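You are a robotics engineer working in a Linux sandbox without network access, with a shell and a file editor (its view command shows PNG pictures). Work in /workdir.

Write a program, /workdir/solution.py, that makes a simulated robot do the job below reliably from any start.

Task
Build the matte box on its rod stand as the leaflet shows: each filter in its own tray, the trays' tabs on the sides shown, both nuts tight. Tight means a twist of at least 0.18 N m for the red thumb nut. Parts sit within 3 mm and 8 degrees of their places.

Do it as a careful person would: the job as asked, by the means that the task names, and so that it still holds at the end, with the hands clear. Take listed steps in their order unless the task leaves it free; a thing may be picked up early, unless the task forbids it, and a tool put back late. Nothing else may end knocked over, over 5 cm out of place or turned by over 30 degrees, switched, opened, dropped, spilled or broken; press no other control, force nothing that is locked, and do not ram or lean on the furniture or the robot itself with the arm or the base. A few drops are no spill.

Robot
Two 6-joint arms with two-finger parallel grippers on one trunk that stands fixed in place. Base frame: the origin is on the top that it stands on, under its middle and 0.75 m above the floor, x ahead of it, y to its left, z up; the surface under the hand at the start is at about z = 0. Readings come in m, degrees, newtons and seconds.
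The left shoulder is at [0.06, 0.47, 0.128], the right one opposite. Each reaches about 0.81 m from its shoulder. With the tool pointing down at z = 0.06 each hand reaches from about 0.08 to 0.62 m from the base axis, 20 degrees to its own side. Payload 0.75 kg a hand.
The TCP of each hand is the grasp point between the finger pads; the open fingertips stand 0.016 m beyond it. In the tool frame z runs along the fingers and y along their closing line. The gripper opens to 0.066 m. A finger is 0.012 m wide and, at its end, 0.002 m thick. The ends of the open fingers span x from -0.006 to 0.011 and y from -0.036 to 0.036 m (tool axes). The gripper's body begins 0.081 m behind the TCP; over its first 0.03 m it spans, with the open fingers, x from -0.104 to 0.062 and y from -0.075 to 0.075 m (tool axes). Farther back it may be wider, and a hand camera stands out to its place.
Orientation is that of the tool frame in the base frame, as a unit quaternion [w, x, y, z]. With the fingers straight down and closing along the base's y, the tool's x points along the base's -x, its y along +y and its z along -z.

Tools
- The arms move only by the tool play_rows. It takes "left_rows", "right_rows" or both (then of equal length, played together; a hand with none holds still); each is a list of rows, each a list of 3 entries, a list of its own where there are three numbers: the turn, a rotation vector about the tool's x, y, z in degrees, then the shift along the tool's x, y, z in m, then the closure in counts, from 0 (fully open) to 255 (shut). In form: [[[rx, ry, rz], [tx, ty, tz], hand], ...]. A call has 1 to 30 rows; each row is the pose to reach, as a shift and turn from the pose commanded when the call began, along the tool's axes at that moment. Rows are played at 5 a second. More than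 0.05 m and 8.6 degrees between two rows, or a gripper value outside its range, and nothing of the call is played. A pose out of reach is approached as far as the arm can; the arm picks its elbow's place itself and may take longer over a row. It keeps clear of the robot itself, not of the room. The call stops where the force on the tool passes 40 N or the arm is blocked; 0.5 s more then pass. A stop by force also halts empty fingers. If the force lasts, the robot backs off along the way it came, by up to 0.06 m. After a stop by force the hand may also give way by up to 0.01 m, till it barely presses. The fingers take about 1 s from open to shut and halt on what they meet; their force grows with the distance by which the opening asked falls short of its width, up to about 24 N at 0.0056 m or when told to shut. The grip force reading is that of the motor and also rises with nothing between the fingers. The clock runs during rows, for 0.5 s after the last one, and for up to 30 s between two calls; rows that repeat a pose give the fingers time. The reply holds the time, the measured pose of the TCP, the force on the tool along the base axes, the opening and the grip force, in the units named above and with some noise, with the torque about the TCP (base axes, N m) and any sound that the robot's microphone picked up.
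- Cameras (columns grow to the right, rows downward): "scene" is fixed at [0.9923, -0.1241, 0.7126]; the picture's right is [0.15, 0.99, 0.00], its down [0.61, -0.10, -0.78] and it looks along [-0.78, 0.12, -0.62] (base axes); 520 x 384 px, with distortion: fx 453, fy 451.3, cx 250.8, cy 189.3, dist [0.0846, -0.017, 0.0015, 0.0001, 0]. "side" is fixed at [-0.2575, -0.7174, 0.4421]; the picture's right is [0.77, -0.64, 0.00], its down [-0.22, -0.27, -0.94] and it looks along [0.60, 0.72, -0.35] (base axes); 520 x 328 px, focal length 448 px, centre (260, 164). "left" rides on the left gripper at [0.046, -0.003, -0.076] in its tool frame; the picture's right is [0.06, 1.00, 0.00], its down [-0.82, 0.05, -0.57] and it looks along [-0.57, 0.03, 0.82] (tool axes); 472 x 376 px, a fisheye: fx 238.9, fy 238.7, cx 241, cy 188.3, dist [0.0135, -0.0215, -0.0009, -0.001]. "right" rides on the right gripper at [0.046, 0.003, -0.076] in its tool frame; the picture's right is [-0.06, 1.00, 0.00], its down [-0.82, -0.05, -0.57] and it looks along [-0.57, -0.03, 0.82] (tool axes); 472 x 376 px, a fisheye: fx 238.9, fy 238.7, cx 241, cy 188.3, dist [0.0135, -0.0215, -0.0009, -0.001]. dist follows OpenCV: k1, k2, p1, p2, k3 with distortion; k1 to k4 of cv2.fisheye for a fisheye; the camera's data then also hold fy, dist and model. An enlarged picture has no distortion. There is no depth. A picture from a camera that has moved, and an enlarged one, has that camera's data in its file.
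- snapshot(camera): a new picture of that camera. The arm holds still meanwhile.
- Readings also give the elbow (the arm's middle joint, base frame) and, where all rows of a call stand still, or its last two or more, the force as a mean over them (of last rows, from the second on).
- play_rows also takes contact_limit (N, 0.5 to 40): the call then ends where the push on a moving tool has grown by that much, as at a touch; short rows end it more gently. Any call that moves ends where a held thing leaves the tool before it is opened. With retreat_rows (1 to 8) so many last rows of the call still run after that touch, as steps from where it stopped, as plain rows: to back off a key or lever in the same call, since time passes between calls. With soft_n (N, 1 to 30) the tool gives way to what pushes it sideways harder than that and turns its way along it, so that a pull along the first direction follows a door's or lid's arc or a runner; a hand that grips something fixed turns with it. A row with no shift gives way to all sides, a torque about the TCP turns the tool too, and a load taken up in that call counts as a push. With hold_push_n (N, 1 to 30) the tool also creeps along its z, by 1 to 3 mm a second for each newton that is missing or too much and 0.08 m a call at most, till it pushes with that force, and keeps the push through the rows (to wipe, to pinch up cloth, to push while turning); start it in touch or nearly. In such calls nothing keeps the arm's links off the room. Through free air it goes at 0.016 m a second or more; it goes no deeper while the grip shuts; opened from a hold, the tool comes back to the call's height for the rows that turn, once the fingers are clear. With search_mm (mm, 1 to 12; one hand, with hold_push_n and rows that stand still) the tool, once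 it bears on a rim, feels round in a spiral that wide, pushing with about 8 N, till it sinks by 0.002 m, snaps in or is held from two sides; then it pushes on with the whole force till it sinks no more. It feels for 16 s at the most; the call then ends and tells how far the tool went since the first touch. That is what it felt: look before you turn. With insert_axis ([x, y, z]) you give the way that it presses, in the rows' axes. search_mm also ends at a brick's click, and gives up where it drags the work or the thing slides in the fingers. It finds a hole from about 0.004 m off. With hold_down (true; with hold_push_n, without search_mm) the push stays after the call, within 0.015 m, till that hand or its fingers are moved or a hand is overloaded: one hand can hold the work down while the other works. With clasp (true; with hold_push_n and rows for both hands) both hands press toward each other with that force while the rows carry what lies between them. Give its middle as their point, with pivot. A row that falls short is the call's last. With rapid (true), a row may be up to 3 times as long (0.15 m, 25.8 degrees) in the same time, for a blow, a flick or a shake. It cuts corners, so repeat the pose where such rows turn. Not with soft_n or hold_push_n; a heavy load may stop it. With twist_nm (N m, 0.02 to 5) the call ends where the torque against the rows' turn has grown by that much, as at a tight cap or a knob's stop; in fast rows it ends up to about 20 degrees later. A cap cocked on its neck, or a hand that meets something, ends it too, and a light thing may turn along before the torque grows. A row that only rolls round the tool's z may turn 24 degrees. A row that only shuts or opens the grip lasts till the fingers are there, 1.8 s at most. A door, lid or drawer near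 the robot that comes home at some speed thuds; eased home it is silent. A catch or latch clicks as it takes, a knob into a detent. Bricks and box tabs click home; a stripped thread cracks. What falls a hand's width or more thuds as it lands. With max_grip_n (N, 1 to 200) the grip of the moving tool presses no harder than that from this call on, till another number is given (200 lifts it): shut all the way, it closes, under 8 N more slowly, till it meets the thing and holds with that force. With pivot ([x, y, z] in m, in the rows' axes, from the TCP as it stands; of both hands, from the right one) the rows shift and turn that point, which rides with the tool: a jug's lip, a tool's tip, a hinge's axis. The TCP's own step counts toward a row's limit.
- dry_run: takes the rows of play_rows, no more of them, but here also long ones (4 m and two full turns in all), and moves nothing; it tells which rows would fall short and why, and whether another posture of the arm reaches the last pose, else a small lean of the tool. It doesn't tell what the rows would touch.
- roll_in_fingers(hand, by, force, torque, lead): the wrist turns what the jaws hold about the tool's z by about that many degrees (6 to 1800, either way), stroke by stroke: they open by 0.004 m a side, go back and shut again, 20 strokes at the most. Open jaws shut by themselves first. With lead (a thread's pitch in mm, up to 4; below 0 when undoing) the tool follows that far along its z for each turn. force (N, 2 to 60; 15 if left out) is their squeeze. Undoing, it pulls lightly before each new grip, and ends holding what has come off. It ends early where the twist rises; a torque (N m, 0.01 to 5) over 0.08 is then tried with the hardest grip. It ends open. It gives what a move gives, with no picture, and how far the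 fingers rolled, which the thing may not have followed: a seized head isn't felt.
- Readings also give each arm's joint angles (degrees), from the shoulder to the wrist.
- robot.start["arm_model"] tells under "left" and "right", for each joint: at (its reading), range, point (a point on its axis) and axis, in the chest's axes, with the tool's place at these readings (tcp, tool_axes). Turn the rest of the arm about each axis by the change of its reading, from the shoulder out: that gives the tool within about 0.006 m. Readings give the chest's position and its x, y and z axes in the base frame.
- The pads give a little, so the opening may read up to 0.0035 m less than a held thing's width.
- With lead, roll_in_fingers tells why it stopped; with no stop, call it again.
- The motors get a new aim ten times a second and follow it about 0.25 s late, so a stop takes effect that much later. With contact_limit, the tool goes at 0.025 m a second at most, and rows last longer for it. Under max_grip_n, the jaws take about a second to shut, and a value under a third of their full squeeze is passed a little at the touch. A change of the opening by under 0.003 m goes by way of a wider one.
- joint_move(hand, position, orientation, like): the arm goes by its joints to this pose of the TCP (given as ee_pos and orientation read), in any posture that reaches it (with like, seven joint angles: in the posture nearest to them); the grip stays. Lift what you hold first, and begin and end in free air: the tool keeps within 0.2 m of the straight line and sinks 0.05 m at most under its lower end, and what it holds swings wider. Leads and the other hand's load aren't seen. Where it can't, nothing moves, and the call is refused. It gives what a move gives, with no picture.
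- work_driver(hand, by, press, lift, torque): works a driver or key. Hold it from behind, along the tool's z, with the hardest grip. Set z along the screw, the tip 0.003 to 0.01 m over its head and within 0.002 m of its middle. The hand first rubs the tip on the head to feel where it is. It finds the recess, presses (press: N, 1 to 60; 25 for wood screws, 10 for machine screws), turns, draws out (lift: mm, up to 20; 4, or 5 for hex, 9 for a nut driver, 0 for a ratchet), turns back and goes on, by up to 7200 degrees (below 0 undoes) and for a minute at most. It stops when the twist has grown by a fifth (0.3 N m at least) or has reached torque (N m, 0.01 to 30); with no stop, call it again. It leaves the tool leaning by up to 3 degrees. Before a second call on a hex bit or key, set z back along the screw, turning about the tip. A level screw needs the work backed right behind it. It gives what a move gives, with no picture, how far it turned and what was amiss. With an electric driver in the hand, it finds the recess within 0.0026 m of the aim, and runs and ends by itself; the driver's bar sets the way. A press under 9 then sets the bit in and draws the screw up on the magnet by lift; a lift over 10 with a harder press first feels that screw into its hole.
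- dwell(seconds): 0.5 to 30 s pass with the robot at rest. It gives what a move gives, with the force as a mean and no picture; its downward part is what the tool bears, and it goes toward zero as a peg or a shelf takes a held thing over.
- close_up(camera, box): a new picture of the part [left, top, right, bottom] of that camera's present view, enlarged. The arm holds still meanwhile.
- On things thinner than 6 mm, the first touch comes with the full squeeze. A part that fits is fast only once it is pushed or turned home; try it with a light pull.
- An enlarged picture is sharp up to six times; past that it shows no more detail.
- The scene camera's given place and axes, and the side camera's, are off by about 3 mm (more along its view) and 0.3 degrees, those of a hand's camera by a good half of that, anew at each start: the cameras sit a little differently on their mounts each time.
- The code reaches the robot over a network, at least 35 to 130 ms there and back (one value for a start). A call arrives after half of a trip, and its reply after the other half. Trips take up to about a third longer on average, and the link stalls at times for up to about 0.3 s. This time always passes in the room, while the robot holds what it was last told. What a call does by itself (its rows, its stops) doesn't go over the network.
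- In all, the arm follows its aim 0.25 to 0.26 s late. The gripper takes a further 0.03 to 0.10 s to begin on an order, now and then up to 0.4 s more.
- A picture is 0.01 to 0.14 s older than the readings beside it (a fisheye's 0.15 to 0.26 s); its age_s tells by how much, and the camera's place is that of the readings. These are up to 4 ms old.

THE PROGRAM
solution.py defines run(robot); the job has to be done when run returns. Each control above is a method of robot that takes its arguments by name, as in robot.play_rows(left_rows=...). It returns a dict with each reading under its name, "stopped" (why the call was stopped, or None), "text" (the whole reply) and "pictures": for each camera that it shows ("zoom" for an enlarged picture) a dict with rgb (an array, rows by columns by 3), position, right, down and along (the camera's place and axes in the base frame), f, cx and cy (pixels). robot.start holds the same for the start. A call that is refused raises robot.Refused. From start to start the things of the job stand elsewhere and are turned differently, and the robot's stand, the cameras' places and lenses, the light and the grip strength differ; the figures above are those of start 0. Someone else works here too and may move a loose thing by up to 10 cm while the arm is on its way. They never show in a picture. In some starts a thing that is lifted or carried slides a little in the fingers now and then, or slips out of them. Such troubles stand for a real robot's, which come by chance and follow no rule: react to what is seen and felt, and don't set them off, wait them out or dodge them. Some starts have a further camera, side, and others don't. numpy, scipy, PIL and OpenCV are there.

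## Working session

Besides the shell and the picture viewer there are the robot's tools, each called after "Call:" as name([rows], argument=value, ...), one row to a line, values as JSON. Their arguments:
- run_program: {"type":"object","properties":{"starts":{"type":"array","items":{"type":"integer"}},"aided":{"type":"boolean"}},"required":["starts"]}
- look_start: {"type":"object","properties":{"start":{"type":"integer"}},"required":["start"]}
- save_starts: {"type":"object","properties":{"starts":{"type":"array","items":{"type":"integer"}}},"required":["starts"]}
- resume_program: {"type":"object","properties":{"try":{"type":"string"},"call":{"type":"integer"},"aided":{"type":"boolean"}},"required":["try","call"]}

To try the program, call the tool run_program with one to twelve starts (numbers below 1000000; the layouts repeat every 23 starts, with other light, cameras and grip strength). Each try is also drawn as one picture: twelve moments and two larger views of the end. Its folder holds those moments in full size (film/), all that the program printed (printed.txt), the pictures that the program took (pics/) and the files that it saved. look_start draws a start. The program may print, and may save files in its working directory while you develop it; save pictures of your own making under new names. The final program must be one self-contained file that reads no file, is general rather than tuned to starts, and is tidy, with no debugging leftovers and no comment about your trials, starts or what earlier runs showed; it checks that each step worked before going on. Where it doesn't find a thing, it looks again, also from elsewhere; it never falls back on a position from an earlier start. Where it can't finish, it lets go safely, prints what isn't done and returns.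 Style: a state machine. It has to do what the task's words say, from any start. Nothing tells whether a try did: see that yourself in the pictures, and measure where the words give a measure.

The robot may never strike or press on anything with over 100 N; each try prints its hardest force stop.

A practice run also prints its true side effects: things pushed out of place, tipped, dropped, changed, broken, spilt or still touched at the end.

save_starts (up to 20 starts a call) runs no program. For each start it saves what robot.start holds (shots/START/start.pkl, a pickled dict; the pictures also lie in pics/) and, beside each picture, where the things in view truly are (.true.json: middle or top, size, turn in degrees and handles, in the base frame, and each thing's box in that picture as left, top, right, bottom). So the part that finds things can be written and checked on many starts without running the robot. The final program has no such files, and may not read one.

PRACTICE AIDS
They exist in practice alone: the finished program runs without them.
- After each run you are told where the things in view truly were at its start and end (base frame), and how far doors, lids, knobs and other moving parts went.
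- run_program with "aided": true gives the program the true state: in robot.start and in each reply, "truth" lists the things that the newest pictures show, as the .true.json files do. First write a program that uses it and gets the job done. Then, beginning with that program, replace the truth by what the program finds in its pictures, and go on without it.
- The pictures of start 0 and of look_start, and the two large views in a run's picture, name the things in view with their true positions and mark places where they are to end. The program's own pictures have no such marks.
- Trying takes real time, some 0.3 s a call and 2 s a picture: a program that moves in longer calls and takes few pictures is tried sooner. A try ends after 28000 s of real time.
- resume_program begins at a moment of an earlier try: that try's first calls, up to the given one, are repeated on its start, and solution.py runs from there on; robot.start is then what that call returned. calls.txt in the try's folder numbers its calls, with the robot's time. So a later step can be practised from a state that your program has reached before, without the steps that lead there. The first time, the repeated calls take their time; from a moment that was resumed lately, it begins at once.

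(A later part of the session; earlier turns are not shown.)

```bash
cd /workdir; cat src/h_plan.py
```

```text
# ---------------------------------------------------------------- grips, and choosing among them

PINCH = np.array([4.2, 0.0, 13.0]) * MM
BACK_OFF = 0.04
RISE = 0.035
AMPLE = 11.5
PITCH = 1.0 * MM


class Grip:
    """A way to hold a thing (mm, degrees). Leaning above zero puts the camera under the wrist."""

    def __init__(self, point, closing, leaning, thickness, opening, cost=0.0):
        y = unit(closing)
        z = turn(y, -leaning)[:3, :3] @ -UP
        R = np.c_[np.cross(y, z), y, z]
        self.T = pose(R, np.array(point) * MM - R @ PINCH)
        self.thickness, self.opening, self.leaning, self.cost = thickness * MM, opening * MM, leaning, cost
        self.release = self.thickness + 9 * MM

    def solids(self, T, back=0.0):
        T = T @ self.T @ shift(0, 0, -back)
        return [(FINGERS[s], T @ shift(0, s * self.opening / 2, 0)) for s in SIDES] + [(HAND, T)]


def both_ways(point, axis, leanings, thickness, opening, cost=0.0, best=0):
    return [Grip(point, s * np.eye(3)["xy".index(axis)], a, thickness, opening, cost + 0.08 * abs(a - best))
            for s in SIDES for a in leanings]


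def clear_of(shape, grips):
    """Those grips at which the open hand gets to the shape without touching it."""
    alone = Obstacles([(shape, shift(0, 0, 1))])
    return [grip for grip in grips if all(alone.clearance(grip.solids(shift(0, 0, 1), back)) > 0 for back in (0, 0.01, 0.02))]


def nut_grips(leaning):
    point, cost = (0, 0, 8.5 if abs(leaning) < 120 else 5.5), min(0.08 * abs(leaning - 20), 5)
    return [Grip(point, turn("z", a)[:3, 0], leaning, 26, opening, cost + (opening < 40)) for a in range(0, 360, 15) for opening in (46, 35)]


LEANINGS = (0, 12, -12, 24, -24, 36, -36, 48, -48)
GRIPS = {
    HOUSING: [Grip((11, s * 35, 88), (u, 0, 0), -s * u * a, 4.7, 34, 0.08 * a) for s in SIDES for u in SIDES for a in range(0, 49, 12)],
    TRAY: both_ways((0, 64.5, 115), "y", LEANINGS + (58, -58), 27, 46, best=-30),
    FILTER: both_ways((0, 0, 78), "x", LEANINGS, 4, 24),
    HOOD: both_ways((1.9, 0, 109.5), "y", LEANINGS, 44, 64) + both_ways((1.9, 0, 111.5), "x", LEANINGS, 19, 38, 1),
    FLAG: clear_of(FLAG, both_ways((-38, 0, 24), "y", LEANINGS, 40, 60) + both_ways((-38, 0, 29), "y", LEANINGS, 40, 60, 2)
                   + both_ways((-37, 0, 32), "x", LEANINGS, 16, 32, 4)),
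}
NUT_GRIPS = [nut_grips(leaning) for leaning in (15, -15, 25, -25, 35, -35, 45, -45, 55, 0, 70, -70, 90, -90, 110, -110, 138, -138)]
CORNER_GRIPS = [Grip((0, s * 34, 76), (u, 0, 0), s * u * a, 4, 24, 0.02 * a)
                for s in SIDES for u in SIDES for a in (45, 60, 75, 88)]


class Stop:
    """A pose at which an arm takes a thing up or lets it go, and how far it rises straight from there."""

    def __init__(self, world, arm, thing, T, rise=RISE, letting_go=False):
        self.arm, self.thing, self.T, self.rise, self.letting_go = arm, thing, T, rise, letting_go
        self.obstacles, self.eases, self.rooms = world.obstacles(arm, [thing], alone=True), {}, {}

    def postures(self, grip):
        poses = [self.T @ grip.T, self.T @ grip.T @ shift(0, 0, -BACK_OFF), shift(0, 0, self.rise) @ self.T @ grip.T]
        return [self.arm.posture_for(T, exact=False) for T in poses]

    def ease(self, grip):
        if grip not in self.eases:
            postures = self.postures(grip)
            ease = min(self.arm.kin.ease(q) for q in postures)
            self.eases[grip] = ease if ease < 0 or np.ptp(postures, axis=0).max() < 60 * DEG else -90.0
            for distance, angle in (gap(T, self.T @ grip.T) for arm, T in self.thing.misses if arm is self.arm):
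                self.eases[grip] = min(self.eases[grip], 15) * (0.6 if distance < 0.02 and angle < 35 else 1)
        return self.eases[grip]

    def room(self, grip):
        if grip not in self.rooms:
            width = grip.release if self.letting_go else grip.opening
            parts = [self.arm.parts(q, width) for q in self.postures(grip)]
            self.rooms[grip] = min(min(self.obstacles.clearance(solids[:2], 0.006), self.obstacles.clearance(solids[2:4], 0.012) - 0.004)
                                   for solids in parts)
        return self.rooms[grip]


def best_grip(grips, stops, beat=-np.inf):
    """The merit of the grip that suits all these stops best, and that grip; None if none has more merit than asked."""
    hopes = []
    for grip in grips:
        ease = 15.0
        for stop in stops:
            ease = min(ease, stop.ease(grip)) if ease > 2 else ease
        if ease > 2:
            hopes.append((ease - grip.cost, grip))
    best = None
    for hope, grip in sorted(hopes, key=lambda item: -item[0]):
        if hope <= beat:
            break
        room = 0.008
        for stop in stops:
            room = min(room, stop.room(grip)) if room > 0.5 * MM else room
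        merit = hope - 1.5 * max(0.0, 4 - room / MM)
        if room > 0.5 * MM and merit > beat:
            best, beat = grip, merit
    return beat, best


class Leg:
    """One carry: the arm, its grip, and the pose to which the thing goes."""

    def __init__(self, merit=-np.inf, start=None, grip=None, goal=None, kind=None, then=None):
        self.merit, self.grip, self.goal, self.kind, self.then = merit, grip, goal, kind, then
        self.arm, self.thing, self.rise = (start.arm, start.thing, start.rise) if start else (None, None, 0.0)


def best_of(legs):
    return max(legs, key=lambda leg: leg.merit, default=Leg())


class Seat:
    """Where a part belongs on its host (mm): its place there, the height at which it meets its guides, the points of
    it that meet them first, the play there, the side to come from, and the height at which it is let go."""

    def __init__(self, thing, host, place, entry, mates, play, aside=(0, 0), drop=0, degrees=0):
        self.thing, self.host, self.local = thing, host, shift(*np.array(place) * MM) @ turn("z", degrees)
        self.entry, self.mates, self.play, self.aside, self.drop = (np.array(v) * MM for v in (entry, mates, play, aside, drop))
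        self.loose = 6 * MM * (thing.shape is NUT)

    def above(self, height, beside=(0, 0)):
        return self.host.T @ shift(*beside, height) @ self.local

    @property
    def T(self):
        return self.above(0.0)

    def turn_to(self, T):
        """Takes the heading of this pose, for a part that may sit either way round."""
        if self.thing.shape in (NUT, FILTER):
            degrees = heading(inv(self.T) @ T)
            self.local = self.local @ turn("z", degrees if self.thing.shape is NUT else 180 * round(degrees / 180))

    def offset(self, height=0.0, beside=(0, 0)):
        """How far the mating points are from where they should be at this height, along the part's axes."""
        return apply(inv(self.above(height, beside)) @ self.thing.T, self.mates) - self.mates

    @property
    def height(self):
        return self.offset()[:, 2].max()

    @property
    def engaged(self):
        """Whether the part is in its guides."""
        return (np.abs(self.offset()[:, :2]) < self.play + 2 * MM).all() and self.height < self.entry - 1.5 * MM


class Swing:
    """The longest free stroke, clockwise from one heading to another, that an arm with this lean can give a nut."""

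    def __init__(self, world, seat, arm, leaning):
        self.seat, self.arm, self.height = seat, arm, 0.0
        self.grip, self.first, self.last = Grip((0, 0, 9), (1, 0, 0), leaning, 26, 35), 0, 0
        obstacles, postures = world.obstacles(arm, [seat.thing], alone=True), []
        for degrees in range(0, 360, 5):
            q = arm.posture_for(self.tool(degrees), exact=False)
            parts = arm.parts(q, self.grip.opening) if arm.kin.ease(q) > 3 else None
            free = parts and obstacles.clearance(parts[:2], 0.003) > 0.002 and obstacles.clearance(parts[2:4], 0.006) > 0.005
            postures.append(q if free else None)
        run = 0
        for k in range(144):
            q, before = postures[k % 72], postures[(k - 1) % 72]
            run = run + 5 if q is not None and before is not None and np.abs(q - before).max() < 14 * DEG else 0
            if run > self.first - self.last:
                self.first, self.last = 5 * k, 5 * k - run
        self.height, self.span = max(seat.height, 0.0), self.first - self.last
        self.at = self.middle = (self.first + self.last) / 2

    def tool(self, degrees):
        return self.seat.above(self.height) @ turn("z", degrees) @ self.grip.T

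    def arc(self, a, b, step=7.5):
        headings = np.linspace(a, b, 2 + int(0.999 * abs(b - a) / step))[1:]
        return [self.arm.posture_for(self.tool(degrees)) for degrees in headings]


class Planner(Finder):
    def carry(self, thing, start, end, kind):
        """The best leg between two stops. A nut may arrive turned any way."""
        if thing.shape is not NUT:
            merit, grip = best_grip(GRIPS[thing.shape], [start, end])
            return Leg(merit, start, grip, end.T, kind)
        best = Leg()
        for grips in NUT_GRIPS:
            firsts, seconds = ([grip for grip in grips if (stop.T @ grip.T)[2, 2] < -0.5] for stop in (start, end))
            merit, first = best_grip(firsts, [start], best.merit) if seconds else (0, None)
            other, second = best_grip(seconds, [end], best.merit) if first else (0, None)
            if second:
                best = Leg(min(merit, other), start, first, end.T @ second.T @ inv(first.T), kind)
            if best.merit > AMPLE:
                break
        return best

    def rests(self, thing):
        """Free places between the two arms at which a thing may be put down."""
        obstacles = self.obstacles(self.left, [thing, self.board], alone=True)
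        shoulders = np.array([T[:2, 3] for _, T in self.trunk[:2]])
        places = sorted(product(np.arange(-0.238, 0.03, 0.02), np.arange(-0.22, 0.23, 0.02)),
                        key=lambda place: np.linalg.norm(shoulders - place, axis=1).max())
        poses = [self.stand.T @ shift(0.024, 0, 0.04) @ turn("z", a) for a in (90, -90) if thing is self.housing]
        for degrees in (0,) if thing.shape is NUT else range(0, 360, 45):
            chosen = []
            for place in places:
                T = shift(*place) @ turn("z", degrees)
                if (len(chosen) < (8 if thing.shape is NUT else 3) and all(gap(T, other)[0] > 0.07 for other in chosen)
                        and (ground(apply(T, thing.shape.points), -0.005) == 0).all()
                        and obstacles.clearance([(thing.shape, shift(0, 0, 0.01) @ T)], 0.02) > (0.019 if thing.shape is NUT else 0.011)):
                    chosen.append(T)
            poses += chosen
        return poses

    def stops(self, thing, T, rise=RISE):
        return [Stop(self, arm, thing, T, rise) for arm in self.arms]

    def two_legs(self, thing, starts, ways, ample):
        """The first of two legs. Each way is a pose to put the thing down at, and the stops to get to from there."""
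        best = Leg()
        for T, ends in ways:
            takes = self.stops(thing, T)
            second = best_of(self.carry(thing, take, end, "fit") for take, end in zip(takes, ends))
            if second.merit > best.merit:
                first = best_of(self.carry(thing, start, take, "rest") for start, take in zip(starts, takes))
                first.merit = min(first.merit, second.merit + 1)
                best = best_of([best, first])
            if best.merit > ample:
                break
        return best

    def by_way_of_rest(self, thing, starts, ends):
        return self.two_legs(thing, starts, ((T, ends) for T in self.rests(thing)), AMPLE)

    def by_way_of_side(self, nut, starts):
        """A leg that lays a nut on its side so that the next one can stand it up."""
        ways = ((lying(NUT, turn("z", degrees) @ turn("y", 90), *T[:2, 3]), self.stops(nut, T))
                for T in self.rests(nut) for degrees in range(0, 360, 45))
        return self.two_legs(nut, starts, ways, 7)

    def meeting(self, thing, giver, grip, taker, other):
        """The best pose in the air at which one hand can take a thing from the other, and its merit."""
        best = (-np.inf, None)
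        for x, y, z, degrees in product((-0.2, -0.12), (0.0, 0.07, 0.14), (0.17,), range(0, 360, 30)):
            T = shift(x, y, z) @ turn("z", degrees)
            postures = [(arm, arm.posture_for(T @ g.T @ shift(0, 0, -back), exact=False))
                        for arm, g in ((giver, grip), (taker, other)) for back in (0, BACK_OFF)]
            ease = min(arm.kin.ease(q) for arm, q in postures)
            if ease > max(best[0], 2):
                solids = [arm.parts(q, 0.03)[:4] for arm, q in postures[::2]]
                if (self.obstacles(giver, [thing], alone=True).clearance(solids[0] + solids[1]) > 0.02
                        and Obstacles(solids[0]).clearance(solids[1][3:]) > 0.025):
                    best = (ease, T)
        return best

    def by_way_of_hands(self, thing, start, end):
        """A leg that ends in the other hand. A filter may arrive either way round."""
        best = Leg()
        for degrees in (0, 180):
            goal = Stop(self, end.arm, thing, end.T @ turn("z", degrees), end.rise, True)
            for grip, other in product(CORNER_GRIPS, GRIPS[FILTER]):
                merit = min(best_grip([grip], [start])[0], best_grip([other], [goal])[0] + 2)
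                if merit > best.merit and all(Obstacles(grip.solids(shift(0, 0, 1), a)).clearance(other.solids(shift(0, 0, 1), b)) > 0.01
                                              for a, b in ((0, 0), (0, BACK_OFF), (BACK_OFF, 0))):
                    ease, T = self.meeting(thing, start.arm, grip, end.arm, other)
                    best = best_of([best, Leg(min(merit, ease), start, grip, T, "pass", Leg(0, goal, other, goal.T, "fit"))])
        return best

    def ends(self, seat, thing):
        return [Stop(self, arm, thing, seat.above(seat.drop), seat.entry + 0.022 - seat.drop, True) for arm in self.arms]

    def pair_off(self, one, other):
        """Gives each stud the nut that is easiest to bring to it."""
        merits = []
        for _ in range(2):
            legs = [self.plan(seat) for seat in (one, other)]
            merits.append(min(leg.merit - 5 * (leg.kind != "fit") for leg in legs))
            if merits[-1] > 5 or merits[-1] > merits[0]:
                return
            one.thing, other.thing = other.thing, one.thing

    def out_of_the_way(self, seat, studs):
        """A leg that moves a nut which the mounted housing would put out of reach, or None."""
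        starts = {stud.thing: self.stops(stud.thing, stud.thing.T) for stud in studs}
        self.everything.append(Thing("housing", HOUSING, seat.T))
        legs = []
        for nut, stops in starts.items():
            later = (self.carry(nut, Stop(self, end.arm, nut, nut.T), end, "fit") for stud in studs for end in self.ends(stud, nut))
            if not any(leg.merit > 3 for leg in later):
                legs.append(self.by_way_of_rest(nut, stops, self.ends(studs[0], nut)))
        self.everything.pop()
        return best_of(legs) if best_of(legs).merit > 3 else None

    def best_swing(self, seat):
        swings = [Swing(self, seat, arm, s * leaning) for arm in self.arms for s in SIDES for leaning in (14, 20, 27, 35)]
        return max(swings, key=lambda swing: swing.span - 0.3 * abs(swing.grip.leaning))

    def plan(self, seat):
        """The next leg on a part's way to its seat."""
        thing = seat.thing
        rise = seat.entry + 0.015 - seat.offset()[:, 2].min() if seat.engaged else RISE
        starts, ends = self.stops(thing, thing.T, rise), self.ends(seat, thing)
        best = best_of(self.carry(thing, start, end, "fit") for start, end in zip(starts, ends))
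        if best.merit < 5:
            if thing.shape is FILTER:
                detour = best_of(self.by_way_of_hands(thing, start, end) for start, end in zip(starts, ends[::-1]))
            else:
                detour = self.by_way_of_rest(thing, starts, ends) if thing.shape in (HOUSING, HOOD, NUT) else Leg()
            best = detour if detour.merit > best.merit + 4 else best
        if best.merit < 3 and thing.shape is NUT and lean(thing.T) > 30:
            best = best_of([best, self.by_way_of_side(thing, starts)])
        return best


def seats_of(kit):
    """The steps of the leaflet, in its order."""
    def ends(x, y):
        return [(x, -y, 0), (x, y, 0)]

    return [Seat(kit.housing, kit.stand, (-18, 0, 40), 20.5, ends(-32, 28), (0.7, 0.7)),
            *(Seat(nut, kit.stand, (-50.6, y, 46), 14.5, [(0, 0, 0)], (1.0, 1.0), drop=7) for nut, y in zip(kit.nuts, (28, -28))),
            Seat(kit.blue, kit.housing, (19, 0, 6), 100, ends(0, 56), (0.7, 1.0)),
            Seat(kit.grey, kit.blue, (0, 0, 5.4), 100.6, ends(0, 50), (0.7, 1.0), (0, -14), drop=24),
            Seat(kit.yellow, kit.housing, (32.9, 0, 6), 100, ends(0, 56), (0.7, 1.0), (10, 0), degrees=180),
            Seat(kit.orange, kit.yellow, (0, 0, 5.4), 100.6, ends(0, 50), (0.7, 1.0), (-6, -14), drop=24),
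            Seat(kit.hood, kit.housing, (73.95, 0, 6), 100, ends(-30.15, 56), (0.8, 1.0), (10, 0)),
            Seat(kit.flag, kit.hood, (39.8, 0, 105), 17, ends(-37, 16), (0.7, 0.6))]
```

```bash
cd /workdir; cat src/i_skills.py
```

```text
# ---------------------------------------------------------------- skills: taking, carrying, fitting and screwing

HELD = ((4, 0.7, 4), (2, 6, 2))
LOOSE = ((6, 6, 1), (1.5, 1.5, 4))
RACKED = ((1.2, 1.2, 0.5), (1.5, 1.5, 1))
GUIDED = ((0.5, 0.6, 4), (0.4, 0.5, 0.4))
SEATED = ((0.5, 0.6, 0.15), (0.1, 0.2, 0.6))
STANDING = ((0.4, 0.4, 0.02), (0.01, 0.01, 0.25))
PECKS = np.array([(0, 0), (1, 0), (-1, 0), (0, -1), (0, 1), (1, -1), (-1, 1), (-1, -1), (1, 1)])
LIGHT_GRIP = 22.5 * MM
TWIST = 0.19
WRENCH = 40


class Setback(Exception):
    """A step did not work out."""


def require(condition, what):
    if not condition:
        raise Setback(what)


class Hands(Planner):
    def go(self, arm, goal):
        arrived = self.visit(arm, goal)
        self.check_hold(arm)
        require(arrived, f"the {arm.name} arm found no way")

    def holds(self, arm, grip):
        return max(grip.thickness - 4 * MM, 1.8 * MM) < arm.width < grip.thickness + 4 * MM

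    def check_hold(self, arm):
        thing = self.held(arm)
        if thing is not None and not self.holds(arm, thing.grip):
            thing.lose()
            raise Setback(f"the {thing.name} slipped out of the fingers")

    def tool_for(self, thing, T):
        return T @ inv(thing.link.T)

    # ---- measuring

    def measure(self, arms, thing, spread, spots=None, host=None, guesses=()):
        """Fits the hands, a thing and what it goes on to wide pictures and to close-ups; tells whether it was seen."""
        wide, link = [self.orient(arm) for arm in arms], thing.link
        things = list(dict.fromkeys([thing, self.stand, self.housing, host] if host else [thing]))
        if thing.holder:
            about = inv(link.T) @ shift(*PINCH)
            nudges = [turn("y", a) for a in (4, -4, 9, -9)] + [shift(x * MM, 0, z * MM) for x, z in ((0, 5), (5, 0), (-5, 0))]
        else:
            about = pose(link.T[:3, :3].T, thing.shape.middle)
            nudges = [shift(*way) for way in around((0, 0, 0), 1.2 * MM * np.array(spread[0])) if np.abs(way).max() > 3 * MM]
        link.trust(spread, about)
        for under in things[1:]:
            under.link.trust(STANDING if under is self.stand else SEATED, pose(None, under.shape.middle))
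        for picture in wide:
            picture.bodies = self.bodies(things)
        starts = [link.T, *guesses] + [link.T @ about @ nudge @ inv(about) for nudge in nudges]
        coarse = best_fit(wide, link, starts, (6, 4, 2.5, 1.5), 5, enough=0.75)
        note("coarse", coarse, link)
        close = []
        for picture in wide:
            regions = [apply(thing.T, thing.shape.points)] if spots is None else [
                around(spot, 0.018) for spot in apply(thing.T, spots) if not picture.hidden(around(spot, 6 * MM)).all()]
            close += [self.close_up(picture.arm, region, things) for region in regions]
        pictures = wide + [picture for picture in close if picture is not None]
        moved = np.abs(apply(link.T, thing.shape.points) - apply(link.expected, thing.shape.points)).max() > 2 * MM
        fit = best_fit(pictures, link, [link.T, link.expected][:1 + moved], (8, 5, 3, 1.5, 1), 7)
        seen = fit.merit(link, 1.5) > 0.5
        note("measure", thing, fit, pictures, host)
        if seen:
            self.learn(fit)
        else:
            for free in fit.columns:
                free.T = free.expected
        for free in things:
            free.link.trust(None)
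        return seen

    # ---- taking and leaving

    def reach(self, arm, T, back):
        """Comes straight to a pose from a short way off, with a correction on the way."""
        before = shift(*back) @ T
        require(self.slide(arm, before, rest=False), "the hand was stopped on its way in")
        error = pose_error(arm.T, before)
        self.correct(arm, 0.8 * error)
        self.slide(arm, T, step=0.005)
        note("reach", error / UNITS, pose_error(arm.T, T) / UNITS)
        if gap(arm.T, T)[0] > 2.5 * MM and self.held(arm) is None:
            self.correct(arm, 0.6 * pose_error(arm.T, T))
            self.slide(arm, before, rest=False)
            self.slide(arm, T, step=0.005)
            note("reach again", pose_error(arm.T, T) / UNITS)
        return gap(arm.T, T)[0] < 4 * MM

    def approach(self, arm, thing, grip):
        """Brings the open hand in front of a thing and measures it from there; tells whether it was seen."""
        start = arm.posture_for(thing.T @ grip.T @ shift(0, 0, -BACK_OFF), exact=False)
        require(start is not None, f"the {thing.name} is out of reach")
        roomy = self.obstacles(arm, alone=thing.holder is None).clearance(arm.parts(start, OPEN)[:2]) > 8 * MM
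        self.grip(arm, OPEN if roomy else grip.opening)
        self.go(arm, start)
        if thing.holder:
            self.check_hold(thing.holder)
            return self.measure([arm, thing.holder], thing, HELD)
        return self.measure([arm], thing, RACKED if thing.firm else LOOSE)

    def close_on(self, arm, thing, grip):
        """Moves in on a thing that has just been measured, and shuts the fingers on it."""
        self.grip(arm, grip.opening)
        T = thing.T @ grip.T
        self.slide(arm, T @ shift(0, 0, -BACK_OFF))
        if self.reach(arm, T, -0.022 * T[:3, 2]):
            self.grip(arm, 0.0)
            note("gripped", arm.width / MM, arm.squeeze, pose_error(arm.T, T) / UNITS)
            if self.holds(arm, grip):
                thing.put(thing.T, arm)
                thing.link.T[1, 3] -= (thing.link.T @ grip.T)[1, 3]
                thing.grip, thing.firm = grip, False
                return
        thing.misses.append((arm, T))
        self.withdraw(arm, grip.opening)
        raise Setback(f"the fingers missed the {thing.name}")

    def lift(self, arm, height):
        self.slide(arm, shift(0, 0, height) @ arm.T)
        self.check_hold(arm)

    def withdraw(self, arm, width):
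        """Opens the fingers and draws the hand back along them."""
        thing = self.held(arm)
        if thing is not None:
            thing.put(thing.T)
        self.grip(arm, width)
        self.slide(arm, arm.T @ shift(0, 0, -BACK_OFF))

    def set_down(self, thing, T):
        arm = thing.holder
        self.go(arm, arm.posture_for(self.tool_for(thing, shift(0, 0, 0.03) @ T), exact=False))
        self.measure([arm], thing, HELD)
        self.reach(arm, self.tool_for(thing, shift(0, 0, -MM) @ T), 0.012 * UP)
        self.check_hold(arm)
        self.withdraw(arm, thing.grip.opening)
        thing.put(T)

    def put_aside(self, thing):
        """Stands a held thing back in its rack, or else on a free place."""
        arm, rack = thing.holder, self.racks.get(thing)
        for degrees in (0, 180) if rack else ():
            seat = Seat(thing, rack, (0, 0, 0), 20, [(0, -50, 0), (0, 50, 0)], (0.7, 1.0), degrees=degrees)
            if best_grip([thing.grip], [Stop(self, arm, thing, seat.T, letting_go=True)])[1]:
                self.fit_in(seat)
                return thing.put(seat.T)
        for T in self.rests(thing):
            if best_grip([thing.grip], [Stop(self, arm, thing, T)])[1]:
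                return self.set_down(thing, T)
        raise Setback(f"there is no place to put the {thing.name} down")

    def let_down(self, thing):
        """Lowers a held thing as far as there is room under it, and lets it go."""
        arm, obstacles = thing.holder, self.obstacles(thing.holder)
        T = arm.T
        while (q := arm.posture_for(shift(0, 0, -3 * MM) @ T)) is not None and obstacles.clearance(self.moving(arm, q)) > 0:
            T = shift(0, 0, -3 * MM) @ T
        self.slide(arm, T)
        self.withdraw(arm, thing.grip.opening)

    def hand_over(self, thing, T, taker, grip):
        giver, opening = thing.holder, thing.grip.opening
        self.go(giver, giver.posture_for(self.tool_for(thing, T), exact=False))
        require(self.approach(taker, thing, grip), f"the {thing.name} wasn't seen in the hand")
        self.close_on(taker, thing, grip)
        self.withdraw(giver, opening)
        self.check_hold(taker)

    # ---- fitting a part into its seat

    def lookout(self, seat, arm):
        """A posture from which this arm's camera sees the part in the other hand meet its guides, or None."""
        thing, worker = seat.thing, seat.thing.holder
        spots = apply(seat.above(seat.entry), seat.mates)
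        seen = np.vstack([around(spot + 4 * MM * UP, 7 * MM) for spot in spots])
        low = worker.posture_for(self.tool_for(thing, seat.above(seat.drop)), exact=False)
        side = np.sign(arm.kin.shoulder[1])
        wishes = [(-side * azimuth, dip, distance, 0) for distance in (0.17, 0.2, 0.24, 0.29, 0.35)
                  for azimuth, dip in ((55, 45), (70, 45), (40, 45), (55, 30), (85, 45), (70, 30), (40, 30), (90, 30), (110, 35))]
        return self.view_posture(arm, spots.mean(0), wishes, seen, avoid=[] if low is None else self.moving(worker, low))

    def watch(self, seat, arm):
        goal = self.lookout(seat, arm)
        if goal is not None:
            self.grip(arm, OPEN)
        return goal is not None and self.travel(arm, goal)

    def posture_over(self, seat, height, beside=(0, 0)):
        """The posture that holds the part so far (mm) above the mouth of its guides."""
        T = seat.above(seat.entry + height * MM, beside)
        q = seat.thing.holder.posture_for(self.tool_for(seat.thing, T))
        require(q is not None, f"the {seat.thing.name}'s place is out of reach")
        return q

    def hover(self, seat, beside, tries):
        """Comes down to just over the guides, always the same way, till the readings show the part in line."""
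        thing, arm = seat.thing, seat.thing.holder
        for attempt in range(tries):
            line = [self.posture_over(seat, height, beside) for height in (13, 10, 7, 5, 3)]
            way, inward = line[-1] - line[0], line[0] - self.posture_over(seat, 13, beside + seat.aside + MM)
            slack = np.sign(np.where(np.abs(way) > 0.08 * DEG, way, inward)) * np.maximum(0.5 * DEG - np.abs(way), 0)
            self.follow(arm, [line[0] - slack] * 2 + line, exact=True)
            self.check_hold(arm)
            offset = seat.offset(seat.entry + 3 * MM, beside)
            note("hover", offset.ravel() / MM)
            require(offset[:, 2].mean() < 6 * MM, f"the {thing.name} met something on its way down")
            if (np.abs(offset) < np.r_[0.7 * seat.play, 1.3 * MM]).all():
                return
            if attempt < max(tries - 1, 1):
                self.correct(arm, 0.7 * pose_error(arm.T, arm.pose_at(line[-1])))

    def peck(self, seat, beside):
        """Goes on down into the guides' mouth; tells whether the readings show that the part went in."""
        arm = seat.thing.holder
        line = [self.posture_over(seat, height, beside) for height in (3, 2, 1, 0, -1.5, -3, -5)]
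        self.follow(arm, line, exact=True, rest=False, onward=True)
        self.check_hold(arm)
        note("pecked", beside / MM, seat.offset(seat.entry).ravel() / MM)
        return seat.height < seat.entry - 2.2 * MM

    def rub(self, seat, beside, press, radius):
        """Rubs the part lightly on the mouth of its guides in a spiral (mm); tells whether the readings show that it went in."""
        arm, height = seat.thing.holder, (seat.height - seat.entry) / MM - press
        middle = beside - 0.5 * (seat.local[:3, :3] @ seat.offset(seat.entry, beside).mean(0))[:2]
        radii = np.r_[np.linspace(0.3, 1, 23), 0.7, 0.4] * radius * MM
        line = [self.posture_over(seat, height, middle + r * turn("z", 50 * k)[:2, 0]) for k, r in enumerate(radii)]
        line += [self.posture_over(seat, lower, beside) for lower in (height - 1, -5, -5.5)]
        self.follow(arm, line, exact=True, rest=False, onward=True)
        self.check_hold(arm)
        note("rubbed", press, radius, seat.offset(seat.entry).ravel() / MM)
        return seat.height < seat.entry - 2.2 * MM

    def lower(self, seat):
        """Runs the part down its guides in short steps; tells whether it got far enough to be let go."""
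        thing, arm = seat.thing, seat.thing.holder
        top, bottom = seat.height, seat.drop - 2 * MM * (seat.drop == 0)
        for height in np.linspace(top, bottom, 2 + int(abs(top - bottom) / 0.02))[1:]:
            self.slide(arm, self.tool_for(thing, seat.above(height)), step=0.005, rest=False)
            self.check_hold(arm)
            note("lowered", height / MM, seat.offset(height).ravel() / MM, self.reply[arm.name + "_ft_force"])
            if seat.height > height + 5 * MM:
                break
        return seat.height < seat.drop + max(5 * MM, 0.2 * seat.entry)

    def fit_in(self, seat):
        """Lines the held part up over its guides, lowers it into them and lets it go; gives the arms that see it."""
        thing, arm = seat.thing, seat.thing.holder
        self.go(arm, self.posture_over(seat, 22, seat.aside))
        eyes = [arm] + [self.other(arm)] * self.watch(seat, self.other(arm))

        def look():
            seen = self.measure(eyes, thing, HELD, None if thing.shape is NUT else seat.mates, seat.host)
            require(seen, f"the {thing.name} wasn't seen in the hand")

        look()
        for beside in PECKS * (seat.play + 0.9 * MM):
            self.hover(seat, beside, 1)
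            look()
            self.hover(seat, beside, 3)
            if self.peck(seat, beside) or self.rub(seat, beside, 2, 3) or self.rub(seat, beside, 3.5, 4):
                look()
                if seat.engaged and self.lower(seat):
                    self.slide(arm, arm.T)
                    self.withdraw(arm, thing.grip.release)
                    return eyes
            self.lift(arm, 6 * MM - seat.offset(seat.entry)[:, 2].min())
        raise Setback(f"the {thing.name} didn't enter its guides")

    def push_home(self, seat, arm, grip):
        """Presses a part that sits too high down its guides with the shut fingertips."""
        thing = seat.thing
        point = apply(grip.T, PINCH)
        while thing.shape.distance([point])[0] < 0:
            point = point + 0.5 * MM * UP
        tips = shift(*point) @ pose(grip.T[:3, :3]) @ shift(-PINCH[0], 0, -FINGERS[1].high[2])
        self.grip(arm, 2.5 * MM)
        self.go(arm, arm.posture_for(shift(0, 0, 0.03) @ thing.T @ tips))
        self.reach(arm, shift(0, 0, -3 * MM) @ seat.T @ tips, (seat.height + 0.012) * UP)
        self.slide(arm, shift(0, 0, 0.03) @ arm.T)
        self.grip(arm, grip.opening)

    # ---- screwing a nut down

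    def gauge(self, swing):
        """Measures how high the nut sits, and how the housing lies under it."""
        nut = swing.seat.thing
        nut.put(swing.seat.above(swing.height), self.stand)
        require(self.measure([swing.arm], nut, GUIDED, host=self.stand), f"the {nut.name} wasn't seen on its stud")
        swing.height = max(swing.seat.height, 0.0)
        note("nut height", swing.seat.height / MM, self.housing)

    def enclose(self, swing):
        """Brings the open fingers round the nut."""
        T, swing.at = swing.tool(swing.middle), swing.middle
        self.slide(swing.arm, T @ shift(0, 0, -BACK_OFF))
        require(self.reach(swing.arm, T, -0.022 * T[:3, 2]), "the fingers didn't get round the nut")

    def wind_back(self, swing, span):
        """Turns the open hand to where a stroke of this span begins; gives the headings of its two ends."""
        first = swing.middle + span / 2
        if first != swing.at:
            require(self.follow(swing.arm, swing.arc(swing.at, first), onward=True), "the hand was stopped at the nut")
            swing.at = first
        return first, first - span

    def stroke(self, swing, width, span):
        """Shuts the fingers to this width, turns the nut, lets it go and comes back."""
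        arm, (first, last) = swing.arm, self.wind_back(swing, span)
        there, back = (self.aims_along(arm, swing.arc(a, b), True) for a, b in ((first, last), (last, first)))
        counts = [closure(width)] * (len(there) + 2) + [closure(swing.grip.opening)] * (len(back) + 1)
        require(self.play(arm, [arm.aim] + there + there[-1:] * 2 + back, counts), "turning the nut was stopped")
        swing.height = max(swing.height - span / 360 * PITCH, 0.0)
        error = pose_error(arm.T, swing.tool(first))
        note("stroke", swing.height / MM, error / UNITS, self.reply["time"])
        self.correct(arm, 0.3 * error)

    def run_down(self, swing):
        """Turns the nut with a light grip till it is about down, with a look half way."""
        for height in (3.2 * MM, 0.6 * MM):
            if swing.height > height + 0.7 * MM:
                while swing.height > height:
                    self.stroke(swing, LIGHT_GRIP, swing.span)
                self.gauge(swing)

    def withstands(self, swing, span):
        """Turns the nut with the hardest grip and leaves it; tells whether the wrist felt the twist that is asked."""
        arm, ends = swing.arm, self.wind_back(swing, span)
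        self.grip(arm, 0.0)
        self.follow(arm, swing.arc(*ends, 3), onward=True, rest=False, twist_nm=TWIST)
        felt = "torque" in (self.reply["stopped"] or "")
        note("proof", felt, self.reply["stopped"])
        self.withdraw(arm, swing.grip.opening)
        self.anchor(arm)
        return felt

    def tighten(self, swing):
        """Turns the nut on till the hardest grip slips round it; tells whether it has withstood the twist that is asked."""
        span, proofs = min(swing.span, WRENCH), 0
        for attempt in range(6):
            if attempt:
                self.enclose(swing)
            for _ in range(4):
                self.stroke(swing, 0.0, span)
            proofs += self.withstands(swing, span)
            if proofs == 2:
                break
        return proofs > 0
```

```bash
cd /workdir; cat src/j_builder.py; cat dev/b.py
```

```text
# ---------------------------------------------------------------- the state machine

class State(Enum):
    CALIBRATE = auto()
    SURVEY = auto()
    PLAN = auto()
    TAKE = auto()
    REST = auto()
    PASS = auto()
    FIT = auto()
    CHECK = auto()
    PUSH_HOME = auto()
    SCREW = auto()
    PUT_ASIDE = auto()
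    RECOVER = auto()
    FINISH = auto()
    END = auto()


class Builder(Hands):
    """Each state is a method of the same name that gives the next state."""

    PATIENCE = 8

    def __init__(self, robot):
        super().__init__(robot)
        self.todo, self.leg, self.eyes, self.inspected = seats_of(self), None, [], set()
        self.state, self.setbacks, self.trouble = State.CALIBRATE, 0, None

    def run(self):
        while self.state is not State.END:
            note("state", self)
            try:
                self.state = getattr(self, "on_" + self.state.name.lower())()
            except (Setback, self.robot.Refused) as trouble:
                note("SETBACK", self.state.name, trouble)
                self.setbacks, self.trouble = self.setbacks + 1, trouble
                self.state = State.RECOVER if self.setbacks <= self.PATIENCE else State.FINISH

    @property
    def seat(self):
        return self.todo[0]

    def take_bearings(self, arm):
        """Looks at the stand and the racks from several sides; tells whether the arm's errors were found."""
        side, sure = np.sign(arm.kin.shoulder[1]), 0
        for azimuth, dip in ((60, 60), (25, 70), (85, 45), (45, 40), (110, 65)):
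            wishes = [(-side * azimuth, dip + more, distance, 0) for more in (0, 10) for distance in (0.3, 0.34, 0.38)]
            if self.visit(arm, self.view_posture(arm, np.array([-0.125, 0.08, 0.04]), wishes)):
                sure += self.orient(arm).sure
            if sure == 2:
                return True
        return False

    def on_calibrate(self):
        for arm in self.arms:
            self.fit_mount(arm)
        for base in self.find_board():
            self.rebase(base)
            if all(self.take_bearings(arm) for arm in self.arms):
                return State.SURVEY
        raise Setback("the kit's board wasn't found")

    def on_survey(self):
        for thing in self.everything:
            if thing.link is None and thing.last_seen is not None:
                x, y = thing.last_seen[:2]
                self.inspected.discard(thing)
                self.find([thing], (x - 0.17, x + 0.17, y - 0.17, y + 0.17))
        missing = [thing for thing in self.everything if thing.link is None]
        require(not missing or self.find(missing, BENCH), "not all parts were found")
        return State.PLAN

    def inspect(self, nut):
        if nut not in self.inspected:
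            arm = self.look_at(nut, (50, 65, 80), (0.17, 0.22, 0.28))
            if arm is None or not self.posture_of_nut(arm, nut):
                nut.lose()
                raise Setback(f"the {nut.name} isn't where it was")
            self.inspected.add(nut)

    def on_plan(self):
        if not self.todo:
            return State.FINISH
        seat, studs = self.seat, [seat for seat in self.todo if seat.thing.shape is NUT]
        if seat in studs and seat.engaged:
            return State.SCREW
        for stud in studs:
            self.inspect(stud.thing)
        if seat in studs and len(studs) == 2:
            self.pair_off(*studs)
        self.leg = self.plan(seat)
        if seat.thing is self.housing and self.leg.kind == "fit" and not seat.engaged:
            self.leg = self.out_of_the_way(seat, studs) or self.leg
        require(self.leg.grip is not None, f"no grip suits the {seat.thing.name}")
        note("leg", self.leg)
        return State.TAKE

    def on_take(self):
        leg = self.leg
        thing, expected = leg.thing, leg.thing.T
        if not self.approach(leg.arm, thing, leg.grip):
            thing.lose()
            raise Setback(f"the {thing.name} isn't where it was")
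        distance, angle = gap(expected @ leg.grip.T, thing.T @ leg.grip.T)
        if distance > 0.008 or angle > 6:
            return State.PLAN
        self.close_on(leg.arm, thing, leg.grip)
        self.lift(leg.arm, leg.rise)
        return State[leg.kind.upper()]

    def on_rest(self):
        self.set_down(self.leg.thing, self.leg.goal)
        self.inspected.discard(self.leg.thing)
        return State.PLAN

    def on_pass(self):
        thing, then = self.leg.thing, self.leg.then
        self.hand_over(thing, self.leg.goal, then.arm, then.grip)
        self.leg = then
        return State.FIT

    def on_fit(self):
        self.seat.turn_to(self.leg.goal)
        self.eyes = self.fit_in(self.seat)
        return State.CHECK

    def on_check(self):
        seat, thing = self.seat, self.seat.thing
        released = inv(seat.host.T) @ seat.above(seat.height)
        thing.put(seat.above(seat.loose), seat.host)
        spots = None if thing.shape is NUT else seat.mates + seat.entry * UP
        if not self.measure(self.eyes, thing, GUIDED, spots, seat.host, [released]):
            thing.lose()
            raise Setback(f"the {thing.name} isn't in its place")
        note("check", thing, seat.offset(seat.loose).ravel() / MM)
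        require(seat.engaged, f"the {thing.name} isn't in its guides")
        if thing.shape is NUT:
            return State.SCREW
        return self.tick_off() if seat.height < 2 * MM else State.PUSH_HOME

    def on_push_home(self):
        self.setbacks += 1
        require(self.setbacks % 3, f"the {self.seat.thing.name} doesn't go down into its place")
        self.push_home(self.seat, self.leg.arm, self.leg.grip)
        return State.CHECK

    def on_screw(self):
        nut, swing = self.seat.thing, self.best_swing(self.seat)
        note("swing", swing.arm.name, swing.grip.leaning, swing.first, swing.last)
        require(swing.span >= 25, f"there is no room to turn the {nut.name}")
        self.grip(swing.arm, swing.grip.opening)
        self.go(swing.arm, swing.arm.posture_for(swing.tool(swing.middle) @ shift(0, 0, -BACK_OFF), exact=False))
        self.gauge(swing)
        try:
            self.enclose(swing)
            self.run_down(swing)
            tight = self.tighten(swing)
        except Setback:
            self.withdraw(swing.arm, swing.grip.opening)
            raise
        self.gauge(swing)
        require(swing.height < 3 * MM, f"the {nut.name} isn't down")
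        if not tight:
            print(f"The {nut.name} is as tight as the fingers get it, but the wrist didn't feel {TWIST} N m.")
        return self.tick_off()

    def tick_off(self):
        seat = self.todo.pop(0)
        seat.thing.put(shift(0, 0, -seat.offset()[:, 2].mean()) @ seat.thing.T, seat.host)
        seat.thing.firm, self.setbacks = True, 0
        return State.PLAN

    def on_recover(self):
        if not any(arm.fixes for arm in self.arms):
            return State.CALIBRATE
        for arm in self.arms:
            self.check_hold(arm)
        if not any(self.held(arm) for arm in self.arms):
            return State.SURVEY
        return State.PUT_ASIDE if self.setbacks % 3 == 0 and self.leg.thing not in self.racks else State[self.leg.kind.upper()]

    def on_put_aside(self):
        self.put_aside(self.leg.thing)
        return State.PLAN

    def on_finish(self):
        for arm in self.arms:
            for way_out in (self.put_aside, self.let_down):
                with suppress(Setback, self.robot.Refused):
                    if self.held(arm) is not None:
                        way_out(self.held(arm))
            with suppress(self.robot.Refused):
                self.park(arm)
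        if self.todo:
            print(f"Stopped: {self.trouble}. Not done: " + ", ".join(seat.thing.name for seat in self.todo) + ".")
        else:
            print("The matte box is built.")
        return State.END


def run(robot):
    Builder(robot).run()
exec(open('/workdir/dev/run.py').read())
import io
G=globals()
def _names():
    d={}
    for k,v in G.items():
        if (isinstance(v,type) and v.__module__==Builder.__module__) or isinstance(v,Shape): d.setdefault(id(v),k)
    return d
class Pk(pickle.Pickler):
    def persistent_id(s,o):
        if isinstance(o,Spy): return 'spy'
        if isinstance(o,State): return 'State.'+o.name
        if isinstance(o,Grip): return None
        return s.names.get(id(o)) if isinstance(o,(type,Shape)) else None
class Un(pickle.Unpickler):
    def persistent_load(s,p): return s.spy if p=='spy' else eval(p,G)
def save_ck(w):
    with open('ck%04d.pkl'%w.robot.n,'wb') as f:
        p=Pk(f); p.names=_names(); p.dump(w)
def load_ck(path,spy):
    u=Un(open(path,'rb')); u.spy=spy; return u.load()
def ck(n,s,call,spy=None): return load_ck('/workdir/runs/%03d_start%d/ck%04d.pkl'%(n,s,call),spy)
NAMES={'housing':'filter housing','hood':'lens hood','flag':'top flag','blue tray':'blue filter tray','yellow tray':'yellow filter tray','grey filter':'grey square filter','orange filter':'orange square filter'}
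def true_of(thing):
    t=W.robot.truth
    if 'matte box kit board' not in t or thing.link is None: return ''
    b=np.array(t['matte box kit board']['centre'])*(1,1,0)+(0,0,.011)
    c=[t[n] for n in ([NAMES[thing.name]] if thing.name in NAMES else ['red thumb nut','red thumb nut2']) if n in t]
    if not c: return ''
    c=min(c,key=lambda c:np.linalg.norm(c['centre']-b-thing.middle))
    return 'TRUE-BELIEF %s yaw %s tilt %s'%(np.round((c['centre']-b-thing.middle)/MM,1),c['yaw'],c['tilt'])
def pz(T): return '(%.1f %.1f %.1f h%.0f l%.1f)'%(*(T[:3,3]/MM),heading(T),lean(T))
STOP=lambda w:False
TIGHT=False
def which(w):
    for n in range(40):
        s=pickle.load(open('/workdir/shots/%d/start.pkl'%n,'rb'))
        if np.abs(np.array(s['left_ee_pos'])-w.robot.start['left_ee_pos']).max()<0.001 and np.abs(np.array(s['right_ee_pos'])-w.robot.start['right_ee_pos']).max()<0.001: return n
def skip(w,*things): w.todo=[s for s in w.todo if s.thing not in things]
class Halt(BaseException): pass
SAVE=True; T00=time.time()
def note(*a):
    k=a[0]; n='#%d'%W.robot.n
    if k=='state':
        w=a[1]; save_ck(w); log('==',w.state.name,w.todo[0].thing.name if w.todo else '',n,'t %.0f real %.0f cpu %.0f'%(w.reply.get('time',0),time.time()-T00,time.process_time()))
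        if STOP(w): raise Halt
    elif k=='orient':
        p,f=a[1:]; p.quality=(round(float(f.merit()),2),f.support()[1])
        if W.state.name=='CALIBRATE' or (not p.sure and p.quality[1]>40): keep(p,'orient',SAVE); log('   orient',n,p.arm.name,'pic',len(SHOTS)-1,p.quality,'moved',pose_error(p.tool.expected,p.tool.T)/UNITS)
    elif k=='scan': keep(a[1],'scan',False); log('   scan',n,a[1].arm.name,'pic',len(SHOTS)-1,a[1].quality)
    elif k=='candidate': pass
    elif k=='coarse': EXTRA['coarse']=a[1].merit(a[2],1.22)
    elif k=='found':
        t,m,T=a[1:]; log('   found',t.name,m,pz(T) if T is not None else None,true_of(Thing(t.name,t.shape,T)))
    elif k=='nut':
        t,p,link,found=a[1:]; link.T=t.T; keep(p,'nut zoom',SAVE); log('   nut',n,'pic',len(SHOTS)-1,pz(t.T),' '.join('%.2f/%d'%(m,lean(T)) for m,T in sorted(found,key=lambda i:-i[0])[:7]),'flip %.2f'%found[1][0],true_of(t))
    elif k=='leg':
        l=a[1]; log('   leg',l.thing.name,l.kind,l.arm.name,'lean',l.grip.leaning,'merit %.1f'%l.merit,'goal',pz(l.goal),'then lean %d'%l.then.grip.leaning if l.then else '')
    elif k=='check': log('   check',a[1].name,a[2],pz(a[1].T),true_of(a[1]))
    elif k=='measure':
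        _,t,fit,pics,host=a; k0=len(SHOTS)
        for p in pics: keep(p,t.name+(' zoom' if p.model is None else ''),SAVE)
        sd=fit.spread(t.link) if t.link in fit.columns else np.zeros(6)
        log('   measure',t.name,n,'pics %d-%d'%(k0,len(SHOTS)-1),' '.join('%s%.2f/%d'%(p.arm.name[0],*p.quality) for p in pics if p.model),'merit %.2f>%.2f'%(EXTRA['coarse'],fit.merit(t.link,1.5)),'moved',np.round(tw(inv(t.link.expected)@t.link.T),1),'sd %.2f %.2f'%(sd[:3].max(),sd[3:].max()),
            'host %s'%np.round(tw(inv(host.link.expected)@host.link.T),1) if host else '',true_of(t) if not t.holder else '')
    elif k=='nut height': log('   nut height',n,'%.1f'%a[1],'housing',pz(a[2].T),'h %.2f'%heading(a[2].T),true_of(a[2]),'nut',true_of(W.seat.thing))
    elif k=='tighten':
        sw=a[4]; r=W.reply; y=''
        if TIGHT: W.call('snapshot',camera=sw.arm.name); y=true_of(W.seat.thing)
        log('   tighten',n,a[1],'twist %.2f push %.1f'%(a[2],a[3]),'w',r[sw.arm.name+'_width'],r[sw.arm.name+'_grip_force'],'nut in tool',(apply(inv(sw.arm.T)@W.seat.T,(0,0,.009))-PINCH)/MM,y)
    else: log('  ',k,n,*a[1:])
def build(resume=None,stop=None,patch=None):
    def run(robot):
        global W,STOP
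        spy=Spy(robot)
        if resume:
            W=ck(*resume,spy); spy.n=resume[2]
        else: W=Builder(spy)
        if stop: STOP=stop
        try:
            if patch: patch(W)
            W.run()
        except Halt: pass
        except Exception: log(traceback.format_exc()); print(traceback.format_exc()[-500:])
        log('END real %.0f s, robot %.0f s, calls %d'%(time.time()-T00,W.reply.get('time',0),spy.n))
        pickle.dump(dict(shots=SHOTS,calls=spy.calls,start=spy.start,extra=EXTRA),open('recs.pkl','wb'))
    return run
```

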